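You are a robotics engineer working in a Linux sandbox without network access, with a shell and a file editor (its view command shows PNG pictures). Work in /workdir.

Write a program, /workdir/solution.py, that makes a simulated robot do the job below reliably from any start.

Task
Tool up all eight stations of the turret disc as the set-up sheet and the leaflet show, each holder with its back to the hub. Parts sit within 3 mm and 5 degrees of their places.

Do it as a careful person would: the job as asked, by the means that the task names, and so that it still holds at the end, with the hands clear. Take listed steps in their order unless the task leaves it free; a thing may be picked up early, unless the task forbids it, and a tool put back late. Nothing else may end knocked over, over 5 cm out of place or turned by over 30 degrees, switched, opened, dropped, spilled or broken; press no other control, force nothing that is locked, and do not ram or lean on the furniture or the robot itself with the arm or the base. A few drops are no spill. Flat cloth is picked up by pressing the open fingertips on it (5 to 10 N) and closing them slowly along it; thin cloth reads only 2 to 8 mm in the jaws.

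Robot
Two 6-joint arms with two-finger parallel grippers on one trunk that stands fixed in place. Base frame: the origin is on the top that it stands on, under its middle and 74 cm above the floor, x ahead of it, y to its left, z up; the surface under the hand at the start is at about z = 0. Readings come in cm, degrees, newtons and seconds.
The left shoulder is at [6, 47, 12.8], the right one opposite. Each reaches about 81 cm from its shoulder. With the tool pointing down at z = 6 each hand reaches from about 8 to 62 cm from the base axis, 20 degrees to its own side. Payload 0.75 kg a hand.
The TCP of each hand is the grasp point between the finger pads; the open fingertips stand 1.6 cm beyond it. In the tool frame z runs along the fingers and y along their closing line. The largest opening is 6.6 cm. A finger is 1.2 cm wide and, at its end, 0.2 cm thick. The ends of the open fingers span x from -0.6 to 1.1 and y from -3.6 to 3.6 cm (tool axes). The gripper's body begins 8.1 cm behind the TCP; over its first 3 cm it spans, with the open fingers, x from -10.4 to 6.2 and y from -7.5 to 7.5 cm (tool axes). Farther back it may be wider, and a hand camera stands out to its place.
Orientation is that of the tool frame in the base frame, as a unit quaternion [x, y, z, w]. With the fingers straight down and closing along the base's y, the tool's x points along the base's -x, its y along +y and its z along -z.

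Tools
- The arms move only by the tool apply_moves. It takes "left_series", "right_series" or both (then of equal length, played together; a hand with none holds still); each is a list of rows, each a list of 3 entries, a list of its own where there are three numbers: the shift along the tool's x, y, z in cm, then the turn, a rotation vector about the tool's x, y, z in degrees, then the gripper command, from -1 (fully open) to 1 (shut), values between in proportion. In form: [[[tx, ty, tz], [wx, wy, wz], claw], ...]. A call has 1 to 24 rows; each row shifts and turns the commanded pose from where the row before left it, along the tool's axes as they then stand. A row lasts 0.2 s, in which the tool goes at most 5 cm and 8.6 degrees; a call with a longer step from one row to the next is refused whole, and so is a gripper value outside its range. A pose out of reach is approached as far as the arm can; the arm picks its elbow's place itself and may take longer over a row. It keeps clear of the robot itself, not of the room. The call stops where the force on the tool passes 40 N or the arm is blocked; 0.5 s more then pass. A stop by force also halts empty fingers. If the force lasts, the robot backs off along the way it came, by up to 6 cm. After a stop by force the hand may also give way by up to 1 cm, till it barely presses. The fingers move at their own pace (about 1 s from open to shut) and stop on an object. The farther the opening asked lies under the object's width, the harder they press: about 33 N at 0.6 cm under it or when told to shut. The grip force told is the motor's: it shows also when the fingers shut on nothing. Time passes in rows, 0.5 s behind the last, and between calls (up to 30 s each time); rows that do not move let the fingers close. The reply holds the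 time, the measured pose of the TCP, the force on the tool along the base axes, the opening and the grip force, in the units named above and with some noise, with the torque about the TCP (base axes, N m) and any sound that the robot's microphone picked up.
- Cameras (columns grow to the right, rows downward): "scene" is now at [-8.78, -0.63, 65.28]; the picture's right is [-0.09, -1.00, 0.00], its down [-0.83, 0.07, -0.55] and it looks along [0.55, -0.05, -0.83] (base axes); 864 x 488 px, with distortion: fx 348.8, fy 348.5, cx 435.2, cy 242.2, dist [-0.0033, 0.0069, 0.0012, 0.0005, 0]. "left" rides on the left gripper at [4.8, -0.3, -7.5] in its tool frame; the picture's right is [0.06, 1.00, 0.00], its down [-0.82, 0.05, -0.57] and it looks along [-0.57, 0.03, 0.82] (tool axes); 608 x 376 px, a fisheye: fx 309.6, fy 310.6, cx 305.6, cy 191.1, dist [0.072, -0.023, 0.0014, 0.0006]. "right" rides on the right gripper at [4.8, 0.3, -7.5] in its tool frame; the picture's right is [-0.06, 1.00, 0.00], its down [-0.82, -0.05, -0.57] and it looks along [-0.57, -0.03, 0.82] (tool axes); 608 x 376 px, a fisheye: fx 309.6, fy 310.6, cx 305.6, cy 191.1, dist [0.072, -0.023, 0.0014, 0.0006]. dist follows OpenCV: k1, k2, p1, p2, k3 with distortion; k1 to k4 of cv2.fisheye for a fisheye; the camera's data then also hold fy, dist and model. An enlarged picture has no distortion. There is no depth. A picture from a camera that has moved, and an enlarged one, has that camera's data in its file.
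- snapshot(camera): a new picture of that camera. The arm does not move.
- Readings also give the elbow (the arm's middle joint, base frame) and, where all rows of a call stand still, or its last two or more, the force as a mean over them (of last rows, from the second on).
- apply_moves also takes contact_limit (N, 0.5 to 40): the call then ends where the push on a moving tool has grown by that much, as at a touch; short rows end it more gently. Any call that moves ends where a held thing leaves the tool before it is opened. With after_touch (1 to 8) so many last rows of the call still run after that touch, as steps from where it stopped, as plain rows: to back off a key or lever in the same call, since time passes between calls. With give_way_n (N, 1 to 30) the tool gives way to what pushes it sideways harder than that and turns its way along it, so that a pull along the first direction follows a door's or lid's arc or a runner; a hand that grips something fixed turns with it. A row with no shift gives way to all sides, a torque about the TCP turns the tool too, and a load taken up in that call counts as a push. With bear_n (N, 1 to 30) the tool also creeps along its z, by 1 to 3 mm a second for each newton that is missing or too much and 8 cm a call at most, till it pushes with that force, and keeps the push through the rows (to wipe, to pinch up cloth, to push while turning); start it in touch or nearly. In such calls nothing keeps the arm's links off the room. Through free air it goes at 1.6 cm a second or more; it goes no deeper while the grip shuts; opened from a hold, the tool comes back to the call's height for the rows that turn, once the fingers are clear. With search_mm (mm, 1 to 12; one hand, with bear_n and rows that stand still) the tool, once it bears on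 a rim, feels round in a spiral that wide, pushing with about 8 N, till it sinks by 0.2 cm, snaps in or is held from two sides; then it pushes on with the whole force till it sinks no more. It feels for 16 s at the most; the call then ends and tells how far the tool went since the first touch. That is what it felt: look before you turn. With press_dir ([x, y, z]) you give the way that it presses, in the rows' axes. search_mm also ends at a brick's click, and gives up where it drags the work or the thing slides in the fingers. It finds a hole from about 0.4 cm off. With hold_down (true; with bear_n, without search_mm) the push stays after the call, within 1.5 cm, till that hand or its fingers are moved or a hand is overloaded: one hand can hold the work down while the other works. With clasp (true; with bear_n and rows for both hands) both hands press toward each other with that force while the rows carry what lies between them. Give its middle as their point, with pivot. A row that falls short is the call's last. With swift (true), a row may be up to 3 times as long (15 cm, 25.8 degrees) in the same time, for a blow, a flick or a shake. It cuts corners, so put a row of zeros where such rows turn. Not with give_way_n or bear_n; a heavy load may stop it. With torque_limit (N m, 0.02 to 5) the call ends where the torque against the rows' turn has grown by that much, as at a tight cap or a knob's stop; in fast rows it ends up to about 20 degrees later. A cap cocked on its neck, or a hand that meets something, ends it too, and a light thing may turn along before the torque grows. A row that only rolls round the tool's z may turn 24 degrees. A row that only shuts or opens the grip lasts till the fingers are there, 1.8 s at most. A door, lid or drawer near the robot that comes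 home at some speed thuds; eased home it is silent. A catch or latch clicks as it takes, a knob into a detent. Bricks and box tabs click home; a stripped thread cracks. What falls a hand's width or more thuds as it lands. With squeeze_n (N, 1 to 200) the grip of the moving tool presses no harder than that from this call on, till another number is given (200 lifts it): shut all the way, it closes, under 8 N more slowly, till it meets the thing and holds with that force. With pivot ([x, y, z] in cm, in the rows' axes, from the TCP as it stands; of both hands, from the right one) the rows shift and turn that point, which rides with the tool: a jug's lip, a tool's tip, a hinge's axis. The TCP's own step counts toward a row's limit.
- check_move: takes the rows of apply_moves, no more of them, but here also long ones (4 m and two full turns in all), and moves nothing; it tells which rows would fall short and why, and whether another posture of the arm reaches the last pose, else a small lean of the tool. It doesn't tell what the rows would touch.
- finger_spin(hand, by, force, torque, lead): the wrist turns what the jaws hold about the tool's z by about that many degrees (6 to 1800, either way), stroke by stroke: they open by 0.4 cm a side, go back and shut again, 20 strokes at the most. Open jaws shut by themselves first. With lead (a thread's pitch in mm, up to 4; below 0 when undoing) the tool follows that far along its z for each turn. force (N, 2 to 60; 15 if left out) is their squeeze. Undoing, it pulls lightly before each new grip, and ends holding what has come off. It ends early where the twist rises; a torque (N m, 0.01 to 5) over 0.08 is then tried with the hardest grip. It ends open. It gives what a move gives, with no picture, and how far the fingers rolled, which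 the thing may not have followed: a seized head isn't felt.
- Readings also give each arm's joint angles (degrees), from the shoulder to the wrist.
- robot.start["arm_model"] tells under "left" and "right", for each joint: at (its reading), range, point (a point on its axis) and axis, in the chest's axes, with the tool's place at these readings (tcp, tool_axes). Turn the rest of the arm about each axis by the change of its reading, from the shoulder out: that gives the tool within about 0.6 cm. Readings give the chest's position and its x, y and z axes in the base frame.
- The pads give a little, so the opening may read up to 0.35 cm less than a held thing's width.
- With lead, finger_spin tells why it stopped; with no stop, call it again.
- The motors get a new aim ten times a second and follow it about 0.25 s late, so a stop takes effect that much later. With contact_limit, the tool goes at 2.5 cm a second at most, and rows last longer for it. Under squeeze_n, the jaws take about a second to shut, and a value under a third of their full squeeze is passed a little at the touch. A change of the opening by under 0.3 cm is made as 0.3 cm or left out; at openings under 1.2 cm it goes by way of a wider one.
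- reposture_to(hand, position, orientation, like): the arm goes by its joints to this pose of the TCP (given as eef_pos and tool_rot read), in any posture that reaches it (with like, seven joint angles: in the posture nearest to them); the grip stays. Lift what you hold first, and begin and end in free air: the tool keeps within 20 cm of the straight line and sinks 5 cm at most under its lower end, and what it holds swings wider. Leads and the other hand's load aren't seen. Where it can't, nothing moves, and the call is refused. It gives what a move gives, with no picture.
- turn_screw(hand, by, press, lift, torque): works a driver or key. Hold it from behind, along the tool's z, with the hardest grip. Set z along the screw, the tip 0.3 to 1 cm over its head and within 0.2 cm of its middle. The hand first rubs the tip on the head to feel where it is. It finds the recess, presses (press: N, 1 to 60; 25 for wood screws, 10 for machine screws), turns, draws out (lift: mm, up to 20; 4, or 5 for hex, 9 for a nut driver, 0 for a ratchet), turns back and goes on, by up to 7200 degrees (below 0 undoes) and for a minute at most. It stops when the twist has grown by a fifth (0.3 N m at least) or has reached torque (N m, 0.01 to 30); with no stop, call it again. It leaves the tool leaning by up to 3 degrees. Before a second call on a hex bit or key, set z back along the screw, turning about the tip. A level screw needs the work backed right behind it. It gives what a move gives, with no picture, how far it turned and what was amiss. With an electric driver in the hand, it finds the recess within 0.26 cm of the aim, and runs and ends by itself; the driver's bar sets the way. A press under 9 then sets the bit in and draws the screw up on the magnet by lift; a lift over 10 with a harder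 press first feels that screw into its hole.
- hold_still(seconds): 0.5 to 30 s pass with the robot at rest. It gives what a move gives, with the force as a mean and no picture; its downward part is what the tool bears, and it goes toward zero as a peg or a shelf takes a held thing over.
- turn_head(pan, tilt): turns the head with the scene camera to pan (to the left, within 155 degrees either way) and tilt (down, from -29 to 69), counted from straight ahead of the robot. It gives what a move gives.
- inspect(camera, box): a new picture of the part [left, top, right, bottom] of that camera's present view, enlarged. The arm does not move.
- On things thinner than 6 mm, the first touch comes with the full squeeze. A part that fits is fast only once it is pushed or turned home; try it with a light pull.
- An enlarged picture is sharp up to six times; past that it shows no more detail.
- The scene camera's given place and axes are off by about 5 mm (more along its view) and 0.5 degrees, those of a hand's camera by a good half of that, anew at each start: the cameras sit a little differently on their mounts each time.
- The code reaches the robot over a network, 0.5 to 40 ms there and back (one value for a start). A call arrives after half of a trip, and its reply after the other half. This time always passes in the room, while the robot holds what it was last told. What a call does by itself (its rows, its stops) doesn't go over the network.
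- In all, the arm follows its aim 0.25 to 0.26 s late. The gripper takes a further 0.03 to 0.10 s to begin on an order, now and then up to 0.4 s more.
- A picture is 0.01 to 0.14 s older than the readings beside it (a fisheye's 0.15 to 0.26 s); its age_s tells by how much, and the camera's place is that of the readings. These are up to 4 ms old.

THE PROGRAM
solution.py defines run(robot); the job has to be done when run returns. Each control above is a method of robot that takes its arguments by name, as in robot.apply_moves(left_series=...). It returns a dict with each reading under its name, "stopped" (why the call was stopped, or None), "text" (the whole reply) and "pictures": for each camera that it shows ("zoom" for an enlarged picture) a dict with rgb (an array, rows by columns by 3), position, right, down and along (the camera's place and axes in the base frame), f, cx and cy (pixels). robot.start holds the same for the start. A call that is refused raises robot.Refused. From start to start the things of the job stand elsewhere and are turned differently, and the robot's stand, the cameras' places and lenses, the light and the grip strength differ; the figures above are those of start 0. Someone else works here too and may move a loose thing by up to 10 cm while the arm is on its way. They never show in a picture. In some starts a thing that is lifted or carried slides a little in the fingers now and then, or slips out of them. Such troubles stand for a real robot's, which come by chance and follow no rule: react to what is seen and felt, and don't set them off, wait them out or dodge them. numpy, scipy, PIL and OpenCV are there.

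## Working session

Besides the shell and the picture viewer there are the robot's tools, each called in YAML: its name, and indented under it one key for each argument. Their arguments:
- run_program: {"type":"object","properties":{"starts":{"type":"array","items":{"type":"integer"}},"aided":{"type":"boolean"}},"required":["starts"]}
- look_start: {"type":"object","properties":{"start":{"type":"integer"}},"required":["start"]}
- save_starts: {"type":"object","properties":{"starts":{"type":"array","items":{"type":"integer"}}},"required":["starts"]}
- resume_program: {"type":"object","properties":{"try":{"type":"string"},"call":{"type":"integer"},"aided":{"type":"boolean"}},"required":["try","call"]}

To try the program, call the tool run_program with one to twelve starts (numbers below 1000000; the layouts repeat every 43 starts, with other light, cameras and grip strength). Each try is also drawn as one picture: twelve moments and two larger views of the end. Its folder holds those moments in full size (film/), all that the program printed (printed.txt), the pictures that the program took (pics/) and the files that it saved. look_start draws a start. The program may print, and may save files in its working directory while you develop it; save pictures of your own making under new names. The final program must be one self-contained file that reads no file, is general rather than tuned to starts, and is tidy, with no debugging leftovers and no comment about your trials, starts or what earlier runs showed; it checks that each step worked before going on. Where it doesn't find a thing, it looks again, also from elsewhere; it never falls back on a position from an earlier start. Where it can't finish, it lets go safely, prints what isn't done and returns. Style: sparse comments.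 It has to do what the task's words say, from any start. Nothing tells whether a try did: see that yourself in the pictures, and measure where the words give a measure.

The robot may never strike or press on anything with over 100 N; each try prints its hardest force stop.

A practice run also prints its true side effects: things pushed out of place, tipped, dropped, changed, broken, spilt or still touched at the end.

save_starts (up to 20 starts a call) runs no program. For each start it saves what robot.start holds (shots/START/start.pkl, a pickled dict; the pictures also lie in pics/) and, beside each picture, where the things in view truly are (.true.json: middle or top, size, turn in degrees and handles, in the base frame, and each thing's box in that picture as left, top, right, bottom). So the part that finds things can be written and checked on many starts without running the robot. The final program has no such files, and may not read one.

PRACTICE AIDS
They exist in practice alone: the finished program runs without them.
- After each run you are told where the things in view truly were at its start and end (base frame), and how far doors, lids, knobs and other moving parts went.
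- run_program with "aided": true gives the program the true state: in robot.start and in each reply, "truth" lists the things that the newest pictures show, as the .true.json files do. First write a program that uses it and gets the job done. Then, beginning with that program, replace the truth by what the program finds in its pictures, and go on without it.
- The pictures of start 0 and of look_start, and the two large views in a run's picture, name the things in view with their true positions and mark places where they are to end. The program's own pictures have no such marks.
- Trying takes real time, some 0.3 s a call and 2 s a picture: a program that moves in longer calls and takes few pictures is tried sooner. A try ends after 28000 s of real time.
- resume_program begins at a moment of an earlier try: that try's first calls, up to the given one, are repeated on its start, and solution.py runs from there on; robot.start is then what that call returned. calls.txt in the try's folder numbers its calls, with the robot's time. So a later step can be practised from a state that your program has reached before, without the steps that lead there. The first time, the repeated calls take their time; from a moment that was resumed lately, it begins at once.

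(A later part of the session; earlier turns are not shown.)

run_program:
  starts: [303,305,306,311,312,313,314,315,316,317,318,319]
  aided: true

```text
start 303: the program ran to its end; ended at 1576 s after 890 calls; force stops 0; side effects: none; picture: runs/041_start303/film.png
truly, at the start (base frame, cm): black turning holder middle [6.1, 11.0, 1.8], turned -122.0 degrees; black turning holder middle [30.0, 28.0, 3.6], turned -90.0 degrees; black turning holder middle [30.1, 53.5, 1.3], turned 142.0 degrees; silver boring holder middle [4.1, 19.1, 3.3], turned 32.0 degrees; silver boring holder middle [30.0, 39.1, 3.9], turned -90.0 degrees; silver boring holder middle [37.0, 39.1, 3.9], turned -90.0 degrees; red station stopper middle [19.6, -14.0, 1.5], turned 83.0 degrees; red station stopper middle [40.2, -10.1, 2.4], turned 55.0 degrees; brass sleeve middle [14.5, 1.1, 1.9], turned -122.0 degrees; brass sleeve middle [43.9, -26.4, 1.9], turned -174.0 degrees; gold spot drill middle [25.5, -29.0, 4.3], turned -90.0 degrees; long reamer middle [32.5, -29.0, 6.2], turned -90.0 degrees; thick black drill middle [32.5, -35.0, 5.7], turned -90.0 degrees; set-up sheet middle [58.3, -16.8, 13.3], turned -90.0 degrees; masking tape middle [63.0, -51.0, 1.3], turned -90.0 degrees; leaflet middle [55.1, 38.5, 13.3], turned -87.0 degrees
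truly, at the end (base frame, cm): black turning holder middle [7.6, 6.1, 1.8], turned -108.0 degrees; black turning holder middle [40.1, 13.0, 7.0], turned 44.0 degrees; black turning holder middle [20.6, 5.0, 7.0], turned 180.0 degrees; silver boring holder middle [4.1, 19.1, 3.3], turned 32.0 degrees; silver boring holder middle [30.0, 39.1, 3.9], turned -90.0 degrees; silver boring holder middle [37.0, 39.1, 3.9], turned -90.0 degrees; red station stopper middle [19.6, -14.0, 1.5], turned 83.0 degrees; red station stopper middle [40.2, -10.1, 2.4], turned 55.0 degrees; brass sleeve middle [14.5, 1.1, 1.9], turned -122.0 degrees; brass sleeve middle [43.9, -26.4, 1.9], turned -174.0 degrees; gold spot drill middle [25.5, -29.0, 4.3], turned -90.0 degrees; long reamer middle [32.5, -29.0, 6.2], turned -90.0 degrees; thick black drill middle [32.5, -35.0, 5.7], turned -90.0 degrees; leaflet middle [55.1, 38.5, 13.3], turned -87.0 degrees
Not done: the black holder of station 4.
Not done: the silver holder of station 2.
Not done: the silver holder of station 5.
Not done: the silver holder of station 8.
Not done: the red stopper of station 3.
Not done: the red stopper of station 7.
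Not done: the brass sleeve of station 2.
Not done: the brass sleeve of station 8.
Not done: the gold drill of station 2.
Not done: the reamer of station 8.
Not done: the black drill of station 5.
Stopped because the black holder is not where it was.

start 305: the program ran to its end; ended at 1283 s after 954 calls; force stops 1, the hardest at 42 N; side effects: none; picture: runs/041_start305/film.png
truly, at the start (base frame, cm): black turning holder middle [15.3, 31.6, 1.3], turned 53.0 degrees; black turning holder middle [30.0, 23.0, 3.6], turned -90.0 degrees; black turning holder middle [37.0, 23.0, 3.6], turned -90.0 degrees; silver boring holder middle [29.2, 42.9, 3.3], turned 87.0 degrees; silver boring holder middle [30.0, 34.1, 3.9], turned -90.0 degrees; silver boring holder middle [37.0, 34.1, 3.9], turned -90.0 degrees; red station stopper middle [17.8, -22.9, 2.4], turned 81.0 degrees; red station stopper middle [44.0, -33.8, 2.4], turned -51.0 degrees; brass sleeve middle [17.7, -13.7, 1.9], turned -14.0 degrees; brass sleeve middle [33.0, -17.6, 1.9], turned -26.0 degrees; gold spot drill middle [25.5, -34.0, 4.3], turned -90.0 degrees; long reamer middle [32.5, -34.0, 6.2], turned -90.0 degrees; thick black drill middle [32.5, -40.0, 5.7], turned -90.0 degrees; leaflet middle [58.4, 22.7, 13.3], turned -84.0 degrees; set-up sheet middle [60.2, -25.1, 13.3], turned -96.0 degrees
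truly, at the end (base frame, cm): black turning holder middle [40.1, -8.0, 7.0], turned -45.0 degrees; black turning holder middle [40.0, 8.1, 7.0], turned 46.0 degrees; black turning holder middle [20.6, 0.0, 7.0], turned 180.0 degrees; silver boring holder middle [25.1, -6.9, 7.3], turned -135.0 degrees; silver boring holder middle [41.8, 0.0, 7.3], turned 0.0 degrees; silver boring holder middle [25.1, 6.9, 7.3], turned 135.0 degrees; red station stopper middle [26.8, -34.4, 5.1], turned 163.0 degrees; red station stopper middle [32.0, -9.4, 6.4], turned 128.0 degrees; brass sleeve middle [17.7, -13.7, 1.9], turned -14.0 degrees; brass sleeve middle [33.0, -17.7, 1.9], turned -26.0 degrees; gold spot drill middle [25.5, -34.0, 4.3], turned -90.0 degrees; long reamer middle [32.5, -34.0, 6.2], turned -90.0 degrees; thick black drill middle [32.5, -40.0, 5.7], turned -90.0 degrees
Not done: the red stopper of station 7.
Not done: the brass sleeve of station 2.
Not done: the brass sleeve of station 8.
Not done: the gold drill of station 2.
Not done: the reamer of station 8.
Not done: the black drill of station 5.
Stopped because the red stopper is not where it was.

start 306: the program ran to its end; ended at 2352 s after 1539 calls; force stops 0; side effects: none; picture: runs/041_start306/film.png
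truly, at the start (base frame, cm): black turning holder middle [31.8, 52.1, 1.8], turned 126.0 degrees; black turning holder middle [35.0, 23.0, 3.6], turned -90.0 degrees; black turning holder middle [49.1, 30.6, 1.8], turned -86.0 degrees; silver boring holder middle [6.2, 26.4, 3.3], turned 58.0 degrees; silver boring holder middle [35.0, 34.1, 3.9], turned -90.0 degrees; silver boring holder middle [42.0, 34.1, 3.9], turned -90.0 degrees; red station stopper middle [16.8, -17.4, 2.4], turned -125.0 degrees; red station stopper middle [24.1, -14.6, 2.4], turned -2.0 degrees; brass sleeve middle [50.6, 15.1, 1.9], turned 174.0 degrees; brass sleeve middle [21.6, -27.4, 1.9], turned -67.0 degrees; gold spot drill middle [30.5, -34.0, 4.3], turned -90.0 degrees; long reamer middle [37.5, -34.0, 6.2], turned -90.0 degrees; thick black drill middle [37.5, -40.0, 5.7], turned -90.0 degrees; set-up sheet middle [60.9, -23.8, 13.3], turned -89.0 degrees; leaflet middle [67.0, 23.4, 13.3], turned -92.0 degrees
truly, at the end (base frame, cm): black turning holder middle [45.1, 8.1, 7.0], turned 45.0 degrees; black turning holder middle [25.6, 0.0, 7.0], turned 180.0 degrees; black turning holder middle [45.0, -8.1, 7.0], turned -46.0 degrees; silver boring holder middle [46.8, 0.0, 7.3], turned 0.0 degrees; silver boring holder middle [30.1, 7.0, 7.3], turned 135.0 degrees; silver boring holder middle [30.1, -6.9, 7.3], turned -135.0 degrees; red station stopper middle [37.0, -9.4, 6.4], turned 43.0 degrees; red station stopper middle [37.0, 9.4, 6.4], turned -62.0 degrees; brass sleeve middle [30.2, 6.9, 9.9], turned 150.0 degrees; brass sleeve middle [30.2, -6.9, 9.9], turned 156.0 degrees; gold spot drill middle [30.2, -6.9, 11.5], turned -30.0 degrees; long reamer middle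 [30.2, 6.9, 13.4], turned -43.0 degrees; thick black drill middle [46.7, 0.0, 12.9], turned -105.0 degrees
All eight stations are tooled up.

start 311: the program ran to its end; ended at 2769 s after 1855 calls; force stops 1, the hardest at 47 N; side effects: none; picture: runs/041_start311/film.png
truly, at the start (base frame, cm): black turning holder middle [19.4, 28.8, 1.8], turned -140.0 degrees; black turning holder middle [35.0, 23.0, 3.6], turned -90.0 degrees; black turning holder middle [51.7, 29.0, 1.8], turned 104.0 degrees; silver boring holder middle [17.8, 36.4, 2.2], turned 48.0 degrees; silver boring holder middle [35.0, 34.1, 3.9], turned -90.0 degrees; silver boring holder middle [50.7, 13.9, 3.3], turned 68.0 degrees; red station stopper middle [21.0, -15.2, 2.4], turned 61.0 degrees; red station stopper middle [19.6, -9.2, 2.4], turned -153.0 degrees; brass sleeve middle [18.3, 6.5, 1.9], turned 100.0 degrees; brass sleeve middle [23.2, -37.5, 1.9], turned -78.0 degrees; gold spot drill middle [30.5, -34.0, 4.3], turned -90.0 degrees; long reamer middle [37.5, -34.0, 6.2], turned -90.0 degrees; thick black drill middle [37.5, -40.0, 5.7], turned -90.0 degrees; set-up sheet middle [64.4, -22.8, 13.3], turned -91.0 degrees; leaflet middle [66.6, 23.4, 13.3], turned -90.0 degrees
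truly, at the end (base frame, cm): black turning holder middle [45.1, 8.1, 7.0], turned 45.0 degrees; black turning holder middle [25.6, 0.0, 7.0], turned -180.0 degrees; black turning holder middle [45.1, -8.1, 7.0], turned -45.0 degrees; silver boring holder middle [30.0, 7.0, 7.3], turned 135.0 degrees; silver boring holder middle [46.8, 0.0, 7.3], turned 0.0 degrees; silver boring holder middle [30.1, -6.9, 7.3], turned -135.0 degrees; red station stopper middle [37.0, -9.4, 6.4], turned -119.0 degrees; red station stopper middle [37.0, 9.4, 6.4], turned -123.0 degrees; brass sleeve middle [36.2, 17.3, 1.2], turned -76.0 degrees; brass sleeve middle [30.1, -6.8, 9.9], turned -141.0 degrees; gold spot drill middle [30.5, -34.0, 4.3], turned -90.0 degrees; long reamer middle [37.5, -34.0, 6.2], turned -90.0 degrees; thick black drill middle [37.5, -40.0, 5.7], turned -90.0 degrees
Not done: the brass sleeve of station 8.
Not done: the gold drill of station 2.
Not done: the reamer of station 8.
Not done: the black drill of station 5.
Stopped because no hand can take the brass sleeve where it lies.

start 312: the program ran to its end; ended at 2102 s after 1411 calls; force stops 0; side effects: none; picture: runs/041_start312/film.png
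truly, at the start (base frame, cm): black turning holder middle [20.1, 21.2, 1.8], turned 170.0 degrees; black turning holder middle [35.0, 13.0, 3.6], turned -90.0 degrees; black turning holder middle [42.0, 13.0, 3.6], turned -90.0 degrees; silver boring holder middle [15.4, 31.7, 3.3], turned 13.0 degrees; silver boring holder middle [35.0, 24.1, 3.9], turned -90.0 degrees; silver boring holder middle [49.5, 9.0, 3.3], turned 39.0 degrees; red station stopper middle [30.5, 4.9, 2.4], turned -135.0 degrees; red station stopper middle [21.9, -13.0, 2.4], turned 12.0 degrees; brass sleeve middle [25.6, -47.8, 1.9], turned 33.0 degrees; brass sleeve middle [40.7, -57.6, 1.9], turned -72.0 degrees; gold spot drill middle [30.5, -44.0, 4.3], turned -90.0 degrees; long reamer middle [37.5, -44.0, 6.2], turned -90.0 degrees; thick black drill middle [37.5, -50.0, 5.7], turned -90.0 degrees; leaflet middle [65.0, 7.6, 13.3], turned -89.0 degrees; set-up sheet middle [65.3, -37.4, 13.3], turned -89.0 degrees
truly, at the end (base frame, cm): black turning holder middle [45.1, -18.1, 7.0], turned -45.0 degrees; black turning holder middle [45.0, -2.0, 7.0], turned 45.0 degrees; black turning holder middle [25.6, -10.0, 7.0], turned 180.0 degrees; silver boring holder middle [30.1, -3.1, 7.3], turned 134.0 degrees; silver boring holder middle [46.8, -10.0, 7.3], turned 0.0 degrees; silver boring holder middle [30.1, -16.9, 7.3], turned -135.0 degrees; red station stopper middle [37.0, -0.6, 6.4], turned -100.0 degrees; red station stopper middle [37.0, -19.4, 6.4], turned 56.0 degrees; brass sleeve middle [30.2, -3.1, 9.9], turned -120.0 degrees; brass sleeve middle [30.2, -16.8, 9.9], turned 82.0 degrees; gold spot drill middle [30.2, -16.8, 11.5], turned -150.0 degrees; long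 reamer middle [30.2, -3.1, 13.4], turned -15.0 degrees; thick black drill middle [46.7, -10.1, 12.9], turned -149.0 degrees
All eight stations are tooled up.

start 313: the program ran to its end; ended at 1823 s after 1324 calls; force stops 0; side effects: none; picture: runs/041_start313/film.png
truly, at the start (base frame, cm): black turning holder middle [20.1, 38.6, 1.8], turned 110.0 degrees; black turning holder middle [32.4, 45.5, 1.3], turned 169.0 degrees; black turning holder middle [46.9, 46.5, 1.3], turned 108.0 degrees; silver boring holder middle [12.0, 7.8, 3.3], turned 140.0 degrees; silver boring holder middle [35.0, 34.1, 3.9], turned -90.0 degrees; silver boring holder middle [51.2, 34.9, 3.3], turned -46.0 degrees; red station stopper middle [42.6, -29.2, 2.4], turned -139.0 degrees; red station stopper middle [15.6, -25.5, 2.4], turned 178.0 degrees; brass sleeve middle [45.6, -23.8, 1.9], turned -155.0 degrees; brass sleeve middle [19.6, 5.8, 1.9], turned 46.0 degrees; gold spot drill middle [30.5, -34.0, 4.3], turned -90.0 degrees; long reamer middle [37.5, -34.0, 6.2], turned -90.0 degrees; thick black drill middle [37.5, -40.0, 5.7], turned -90.0 degrees; leaflet middle [65.5, 20.2, 13.3], turned -90.0 degrees; set-up sheet middle [63.8, -27.6, 13.3], turned -90.0 degrees
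truly, at the end (base frame, cm): black turning holder middle [45.0, -8.1, 7.0], turned -45.0 degrees; black turning holder middle [45.0, 8.1, 7.0], turned 45.0 degrees; black turning holder middle [25.6, 0.0, 7.0], turned -180.0 degrees; silver boring holder middle [30.0, 6.9, 7.3], turned 135.0 degrees; silver boring holder middle [46.8, 0.0, 7.3], turned 0.0 degrees; silver boring holder middle [30.1, -6.9, 7.3], turned -135.0 degrees; red station stopper middle [37.0, -9.4, 6.4], turned -47.0 degrees; red station stopper middle [37.0, 9.4, 6.4], turned 165.0 degrees; brass sleeve middle [30.1, -6.9, 9.9], turned -135.0 degrees; brass sleeve middle [30.1, 6.8, 9.9], turned 90.0 degrees; gold spot drill middle [30.1, -6.9, 11.5], turned 120.0 degrees; long reamer middle [30.1, 6.8, 13.4], turned -44.0 degrees; thick black drill middle [46.7, 0.0, 12.9], turned -45.0 degrees
All eight stations are tooled up.

start 314: the program ran to its end; ended at 1177 s after 889 calls; force stops 0; side effects: none; picture: runs/041_start314/film.png
truly, at the start (base frame, cm): black turning holder middle [23.0, 33.0, 3.6], turned -90.0 degrees; black turning holder middle [30.0, 33.0, 3.6], turned -90.0 degrees; black turning holder middle [39.8, 35.2, 3.6], turned -149.0 degrees; silver boring holder middle [13.1, 25.6, 3.3], turned 22.0 degrees; silver boring holder middle [30.0, 44.1, 3.9], turned -90.0 degrees; silver boring holder middle [45.4, 47.8, 3.3], turned 65.0 degrees; red station stopper middle [13.6, 6.3, 2.4], turned 170.0 degrees; red station stopper middle [15.7, -16.9, 2.4], turned 45.0 degrees; brass sleeve middle [13.5, -5.1, 1.9], turned 94.0 degrees; brass sleeve middle [43.8, -11.8, 1.9], turned 91.0 degrees; gold spot drill middle [25.5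, -24.0, 4.3], turned -90.0 degrees; long reamer middle [32.5, -24.0, 6.2], turned -90.0 degrees; thick black drill middle [32.5, -30.0, 5.7], turned -90.0 degrees; set-up sheet middle [58.2, -12.9, 13.3], turned -93.0 degrees; leaflet middle [60.9, 39.7, 13.3], turned -92.0 degrees
truly, at the end (base frame, cm): black turning holder middle [20.6, 10.0, 7.0], turned -179.0 degrees; black turning holder middle [40.1, 2.0, 7.0], turned -45.0 degrees; black turning holder middle [40.1, 18.0, 7.0], turned 45.0 degrees; silver boring holder middle [25.0, 17.0, 7.3], turned 135.0 degrees; silver boring holder middle [25.1, 3.1, 7.3], turned -136.0 degrees; silver boring holder middle [41.8, 10.0, 7.3], turned 0.0 degrees; red station stopper middle [32.0, 19.4, 6.4], turned 65.0 degrees; red station stopper middle [32.0, 0.6, 6.4], turned -29.0 degrees; brass sleeve middle [25.1, 16.9, 9.9], turned -162.0 degrees; brass sleeve middle [25.2, 3.2, 9.9], turned 89.0 degrees; long reamer middle [25.1, 16.9, 13.4], turned 13.0 degrees; thick black drill middle [41.7, 10.0, 12.9], turned 0.0 degrees; leaflet middle [60.9, 39.7, 13.3], turned -92.0 degrees
All eight stations are tooled up.

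start 315: the program ran to its end; ended at 2003 s after 1435 calls; force stops 10, the hardest at 52 N; side effects: none; picture: runs/041_start315/film.png
truly, at the start (base frame, cm): black turning holder middle [12.6, 25.8, 1.8], turned -68.0 degrees; black turning holder middle [30.0, 18.0, 3.6], turned -90.0 degrees; black turning holder middle [46.9, 21.6, 1.3], turned -6.0 degrees; silver boring holder middle [9.4, 32.5, 3.3], turned -118.0 degrees; silver boring holder middle [30.0, 29.1, 3.9], turned -90.0 degrees; silver boring holder middle [45.5, 9.0, 3.3], turned 166.0 degrees; red station stopper middle [9.9, -21.9, 1.5], turned 69.0 degrees; red station stopper middle [13.5, -11.3, 2.4], turned -107.0 degrees; brass sleeve middle [9.3, -24.3, 1.9], turned -77.0 degrees; brass sleeve middle [40.2, -20.6, 1.9], turned -82.0 degrees; gold spot drill middle [25.5, -39.0, 4.3], turned -90.0 degrees; long reamer middle [32.5, -39.0, 6.2], turned -90.0 degrees; thick black drill middle [32.5, -45.0, 5.7], turned -90.0 degrees; set-up sheet middle [56.9, -29.3, 13.3], turned -86.0 degrees; leaflet middle [61.8, 18.3, 13.3], turned -89.0 degrees
truly, at the end (base frame, cm): black turning holder middle [40.1, 3.1, 7.0], turned 44.0 degrees; black turning holder middle [20.6, -5.0, 7.0], turned 180.0 degrees; black turning holder middle [40.1, -13.1, 7.0], turned -45.0 degrees; silver boring holder middle [41.8, -5.0, 7.3], turned 0.0 degrees; silver boring holder middle [25.1, -11.9, 7.3], turned -135.0 degrees; silver boring holder middle [25.1, 1.9, 7.3], turned 135.0 degrees; red station stopper middle [32.0, -14.4, 6.4], turned 71.0 degrees; red station stopper middle [32.0, 4.4, 6.4], turned -153.0 degrees; brass sleeve middle [25.1, 1.8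, 9.9], turned -90.0 degrees; brass sleeve middle [25.1, -11.8, 9.9], turned 18.0 degrees; gold spot drill middle [25.1, -11.8, 11.5], turned -16.0 degrees; long reamer middle [25.1, 1.8, 13.4], turned -16.0 degrees; thick black drill middle [41.7, -5.0, 12.9], turned -122.0 degrees; set-up sheet middle [56.9, -29.3, 13.3], turned -86.0 degrees
All eight stations are tooled up.

start 316: the program ran to its end; ended at 1689 s after 1202 calls; force stops 0; side effects: none; picture: runs/041_start316/film.png
truly, at the start (base frame, cm): black turning holder middle [24.2, 44.1, 2.9], turned -88.0 degrees; black turning holder middle [35.0, 28.0, 3.6], turned -90.0 degrees; black turning holder middle [42.0, 28.0, 3.6], turned -90.0 degrees; silver boring holder middle [15.5, 36.4, 3.3], turned -7.0 degrees; silver boring holder middle [35.0, 39.1, 3.9], turned -90.0 degrees; silver boring holder middle [51.0, 31.7, 3.3], turned -142.0 degrees; red station stopper middle [34.1, -40.7, 2.4], turned 27.0 degrees; red station stopper middle [24.8, -36.3, 2.4], turned 143.0 degrees; brass sleeve middle [31.3, -9.1, 1.9], turned -155.0 degrees; brass sleeve middle [47.0, -17.2, 1.9], turned 42.0 degrees; gold spot drill middle [30.5, -29.0, 4.3], turned -90.0 degrees; long reamer middle [37.5, -29.0, 6.2], turned -90.0 degrees; thick black drill middle [37.5, -35.0, 5.7], turned -90.0 degrees; masking tape middle [68.0, -51.0, 1.3], turned -90.0 degrees; set-up sheet middle [61.6, -19.7, 13.3], turned -91.0 degrees
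truly, at the end (base frame, cm): black turning holder middle [25.6, 5.0, 7.0], turned -180.0 degrees; black turning holder middle [45.1, -3.1, 7.0], turned -45.0 degrees; black turning holder middle [45.1, 13.0, 7.0], turned 45.0 degrees; silver boring holder middle [30.0, -2.0, 7.3], turned -135.0 degrees; silver boring holder middle [46.8, 5.0, 7.3], turned 0.0 degrees; silver boring holder middle [30.0, 11.9, 7.3], turned 136.0 degrees; red station stopper middle [37.0, 14.4, 6.4], turned 43.0 degrees; red station stopper middle [37.0, -4.4, 6.4], turned -142.0 degrees; brass sleeve middle [30.1, 11.8, 9.9], turned -153.0 degrees; brass sleeve middle [30.1, -1.9, 9.9], turned 13.0 degrees; gold spot drill middle [30.1, -1.9, 11.5], turned -121.0 degrees; long reamer middle [30.1, 11.8, 13.4], turned 60.0 degrees; thick black drill middle [46.7, 5.0, 12.9], turned -151.0 degrees
All eight stations are tooled up.

start 317: the program ran to its end; ended at 1877 s after 1295 calls; force stops 0; side effects: none; picture: runs/041_start317/film.png
truly, at the start (base frame, cm): black turning holder middle [21.8, 22.0, 3.4], turned 14.0 degrees; black turning holder middle [27.7, 58.3, 1.8], turned -165.0 degrees; black turning holder middle [42.3, 25.3, 1.8], turned -143.0 degrees; silver boring holder middle [3.4, 28.0, 3.3], turned -108.0 degrees; silver boring holder middle [30.0, 44.1, 3.9], turned -90.0 degrees; silver boring holder middle [46.8, 36.6, 3.3], turned 55.0 degrees; red station stopper middle [40.4, -35.7, 2.4], turned 154.0 degrees; red station stopper middle [39.6, -23.9, 2.4], turned -96.0 degrees; brass sleeve middle [13.0, -7.7, 1.9], turned -176.0 degrees; brass sleeve middle [40.8, -12.3, 1.9], turned 9.0 degrees; gold spot drill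 middle [25.5, -24.0, 4.3], turned -90.0 degrees; long reamer middle [32.5, -24.0, 6.2], turned -90.0 degrees; thick black drill middle [32.5, -30.0, 5.7], turned -90.0 degrees; set-up sheet middle [58.9, -12.3, 13.3], turned -87.0 degrees; leaflet middle [62.1, 33.0, 13.3], turned -90.0 degrees
truly, at the end (base frame, cm): black turning holder middle [20.6, 10.0, 7.0], turned 180.0 degrees; black turning holder middle [40.0, 2.0, 7.0], turned -45.0 degrees; black turning holder middle [40.0, 18.1, 7.0], turned 45.0 degrees; silver boring holder middle [41.8, 10.0, 7.3], turned 1.0 degrees; silver boring holder middle [25.0, 3.1, 7.3], turned -135.0 degrees; silver boring holder middle [25.1, 16.9, 7.3], turned 135.0 degrees; red station stopper middle [32.0, 19.4, 6.4], turned 153.0 degrees; red station stopper middle [40.1, -2.3, 1.3], turned 4.0 degrees; brass sleeve middle [5.2, -8.8, 1.9], turned -176.0 degrees; brass sleeve middle [40.8, -12.3, 1.9], turned 9.0 degrees; gold spot drill middle [25.5, -24.0, 4.3], turned -90.0 degrees; long reamer middle [32.5, -24.0, 6.2], turned -90.0 degrees; thick black drill middle [32.5, -30.0, 5.7], turned -90.0 degrees; leaflet middle [62.1, 33.0, 13.3], turned -90.0 degrees
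Not done: the red stopper of station 3.
Not done: the brass sleeve of station 2.
Not done: the brass sleeve of station 8.
Not done: the gold drill of station 2.
Not done: the reamer of station 8.
Not done: the black drill of station 5.
Stopped because no hand can take the red stopper where it lies.

start 318: the program ran to its end; ended at 1670 s after 1229 calls; force stops 0; side effects: none; picture: runs/041_start318/film.png
truly, at the start (base frame, cm): black turning holder middle [14.3, 10.6, 1.8], turned 105.0 degrees; black turning holder middle [30.0, 28.0, 3.6], turned -90.0 degrees; black turning holder middle [44.6, 34.4, 3.8], turned -172.0 degrees; silver boring holder middle [10.1, 22.3, 3.3], turned -139.0 degrees; silver boring holder middle [30.0, 39.1, 3.9], turned -90.0 degrees; silver boring holder middle [37.0, 39.1, 3.9], turned -90.0 degrees; red station stopper middle [40.3, -24.3, 2.4], turned -91.0 degrees; red station stopper middle [15.6, -14.0, 2.4], turned -5.0 degrees; brass sleeve middle [42.6, -12.4, 1.9], turned -118.0 degrees; brass sleeve middle [43.8, -29.5, 1.9], turned -130.0 degrees; gold spot drill middle [25.5, -29.0, 4.3], turned -90.0 degrees; long reamer middle [32.5, -29.0, 6.2], turned -90.0 degrees; thick black drill middle [32.5, -35.0, 5.7], turned -90.0 degrees; set-up sheet middle [59.5, -16.2, 13.3], turned -88.0 degrees; leaflet middle [57.3, 31.1, 13.3], turned -91.0 degrees
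truly, at the end (base frame, cm): black turning holder middle [20.6, 5.0, 7.0], turned -180.0 degrees; black turning holder middle [40.0, 13.0, 7.0], turned 45.0 degrees; black turning holder middle [40.0, -3.1, 7.0], turned -45.0 degrees; silver boring holder middle [41.8, 5.0, 7.3], turned 0.0 degrees; silver boring holder middle [25.1, -2.0, 7.3], turned -135.0 degrees; silver boring holder middle [25.0, 11.9, 7.3], turned 135.0 degrees; red station stopper middle [32.0, -4.4, 6.4], turned 89.0 degrees; red station stopper middle [32.0, 14.4, 6.4], turned 40.0 degrees; brass sleeve middle [25.2, -1.9, 9.9], turned -89.0 degrees; brass sleeve middle [25.1, 11.8, 9.9], turned -106.0 degrees; gold spot drill middle [25.2, -1.9, 11.5], turned -75.0 degrees; long reamer middle [25.1, 11.8, 13.4], turned -7.0 degrees; thick black drill middle [41.7, 5.1, 12.9], turned -151.0 degrees; leaflet middle [57.3, 31.1, 13.3], turned -91.0 degrees
All eight stations are tooled up.

start 319: the program ran to its end; ended at 1897 s after 1353 calls; force stops 0; side effects: none; picture: runs/041_start319/film.png
truly, at the start (base frame, cm): black turning holder middle [32.8, 43.3, 1.8], turned 136.0 degrees; black turning holder middle [30.0, 18.0, 3.6], turned -90.0 degrees; black turning holder middle [37.0, 18.0, 3.6], turned -90.0 degrees; silver boring holder middle [23.0, 29.1, 3.9], turned -90.0 degrees; silver boring holder middle [30.0, 29.1, 3.9], turned -90.0 degrees; silver boring holder middle [37.0, 29.1, 3.9], turned -90.0 degrees; red station stopper middle [21.2, -50.6, 2.4], turned 110.0 degrees; red station stopper middle [11.1, -0.2, 2.4], turned -33.0 degrees; brass sleeve middle [40.6, -50.8, 1.9], turned 98.0 degrees; brass sleeve middle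 [7.6, -24.6, 1.9], turned -146.0 degrees; gold spot drill middle [25.5, -39.0, 4.3], turned -90.0 degrees; long reamer middle [32.5, -39.0, 6.2], turned -90.0 degrees; thick black drill middle [32.5, -45.0, 5.7], turned -90.0 degrees; set-up sheet middle [60.9, -26.7, 13.3], turned -90.0 degrees; leaflet middle [55.7, 22.6, 13.3], turned -76.0 degrees
truly, at the end (base frame, cm): black turning holder middle [40.1, 3.1, 7.0], turned 45.0 degrees; black turning holder middle [40.0, -13.0, 7.0], turned -45.0 degrees; black turning holder middle [20.6, -5.0, 7.0], turned -180.0 degrees; silver boring holder middle [41.8, -5.0, 7.3], turned 0.0 degrees; silver boring holder middle [25.1, 1.9, 7.3], turned 135.0 degrees; silver boring holder middle [25.1, -12.0, 7.3], turned -135.0 degrees; red station stopper middle [32.0, 4.4, 6.4], turned 85.0 degrees; red station stopper middle [32.0, -14.4, 6.4], turned -38.0 degrees; brass sleeve middle [25.1, -11.9, 9.9], turned -162.0 degrees; brass sleeve middle [25.2, 1.9, 9.9], turned -176.0 degrees; gold spot drill middle [25.1, -11.9, 11.5], turned 120.0 degrees; long reamer middle [25.2, 1.9, 13.4], turned -30.0 degrees; thick black drill middle [41.7, -5.1, 12.9], turned -16.0 degrees
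All eight stations are tooled up.
```

```bash
cd /workdir && ls && wc -l src/*.py && ls runs | tail -20 && cat build.py
```

```text
build.py
dev
pics
runs
shots
solution.py
src
start0
tmp
   228 src/a_geometry.py
   266 src/b_models.py
   303 src/c_arm.py
   190 src/d_vision.py
   411 src/e_cell.py
   146 src/f_finder.py
   296 src/g_planner.py
   427 src/h_job.py
     5 src/z_run.py
  2272 total
040_start305
040_start306
040_start307
040_start308
040_start309
040_start310
040_start311
040_start312
041_start303
041_start305
041_start306
041_start311
041_start312
041_start313
041_start314
041_start315
041_start316
041_start317
041_start318
041_start319
import glob,re,sys
src=''.join(open(f).read() for f in sorted(glob.glob('/workdir/src/*.py')))
if 'final' in sys.argv:
    out=[l for l in src.split('\n') if not re.match(r'\s*dbg[.(]',l)]
    open('/workdir/solution.py','w').write('\n'.join(out)); compile('\n'.join(out),'solution','exec')
else:
    open('/workdir/dev/sol.py','w').write(src.replace('import itertools\n','import itertools; from dbg import dbg\n',1))
    if 'lib' not in sys.argv: open('/workdir/solution.py','w').write('''import os,sys,shutil; os.environ['OPENBLAS_NUM_THREADS']='1'; sys.path.insert(0,'/workdir/dev')
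import sol
from dbg import dbg,Spy
def run(robot):
    shutil.copy(sol.__file__,'sol_used.py'); robot=Spy(robot); dbg.open(robot)
    import exp1
    try: (exp1 if os.getcwd().split('start')[-1] in %r else sol).run(robot)
    finally: dbg.close()
'''%[a for a in sys.argv if a.isdigit()])
```

```bash
cd /workdir && cat tmp/lg; echo ----; cat tmp/sm; echo ----; cat dev/exp1.py
```

```text
#!/bin/bash
grep "${2:-PLAN\|TROUBLE\|STOP\|push\|  seat\|grip\|in hole\|see [lho][oef][olf]\|no way\|no line\|check_move}" /workdir/runs/$1/log.txt | sed 's/  */ /g; s/\[ /[/g; s/ \]/]/g; s/black holder/BLK/; s/silver holder/SLV/; s/leaning/ln/; s/turned/yaw/' | cut -c1-${3:-170}
----
#!/bin/bash
# summary of a batch
for d in /workdir/runs/$1_start*; do r=$(basename $d); echo "== $r $(tail -1 $d/printed.txt | cut -c1-100)"; /workdir/tmp/lg $r 'TROUBLE\|narrow way\|no way\|no line\|end:\|push (0\.\|push (-\|push (0, -\|push (0, 0\.\|push (0, 0) [1-9]\|push (0, 0) 0\.[3-9]' 150 | head -${2:-14}; done
----
"""Practice only: lets parts go in mid carry, to exercise the recovery."""
import os
import sol
from sol import *
from dbg import dbg
def run(robot):
    rng = np.random.default_rng(int(os.getcwd().split('start')[-1]))
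    state = dict(left=None, drops=0)
    take, send = Hands.take, Arm.send
    def my_take(self, part, hold):
        first = part.arm is None
        ok = take(self, part, hold)
        if ok and first:
            state['left'] = rng.uniform(4, 32) if rng.random() < 0.42 and state['drops'] < 7 else None
        return ok
    def my_send(self, aims):
        if state['left'] is not None and self.load and self.load.arm is self and self.claw > 0.99:
            way = np.cumsum(norm(np.diff(np.concatenate([self.aim[None], aims])[:, :3, 3], axis=0), axis=1))
            if way[-1] > state['left'] and way[-1] > 3.5:
                k = int(np.argmax(way > state['left']))
                state['left'] = None; state['drops'] += 1
                both = aims[:k + 3]
                rows = self.rows(both)
                for row in rows[max(k - 1, 0):]:
                    row[2] = float(np.clip(1 - 2 * (self.width + 1.0) / MAX_GAP, -1, 1))
                for first in range(0, len(rows), 24):
                    reply = self.robot.apply_moves(**{self.name + '_series': rows[first:first + 24]})
                    self.read(reply)
                    if reply['stopped']: break
                self.aim = self.nominal(self.q) if reply['stopped'] else both[-1]
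                dbg('INJECT', self.load.kind.name, (self.tool() @ inv(self.grip))[:3, 3].round(1))
                self.jaws(0)
                raise Trouble('let go on purpose')
            state['left'] -= way[-1]
        send(self, aims)
    Hands.take, Arm.send = my_take, my_send
    sol.run(robot)
```

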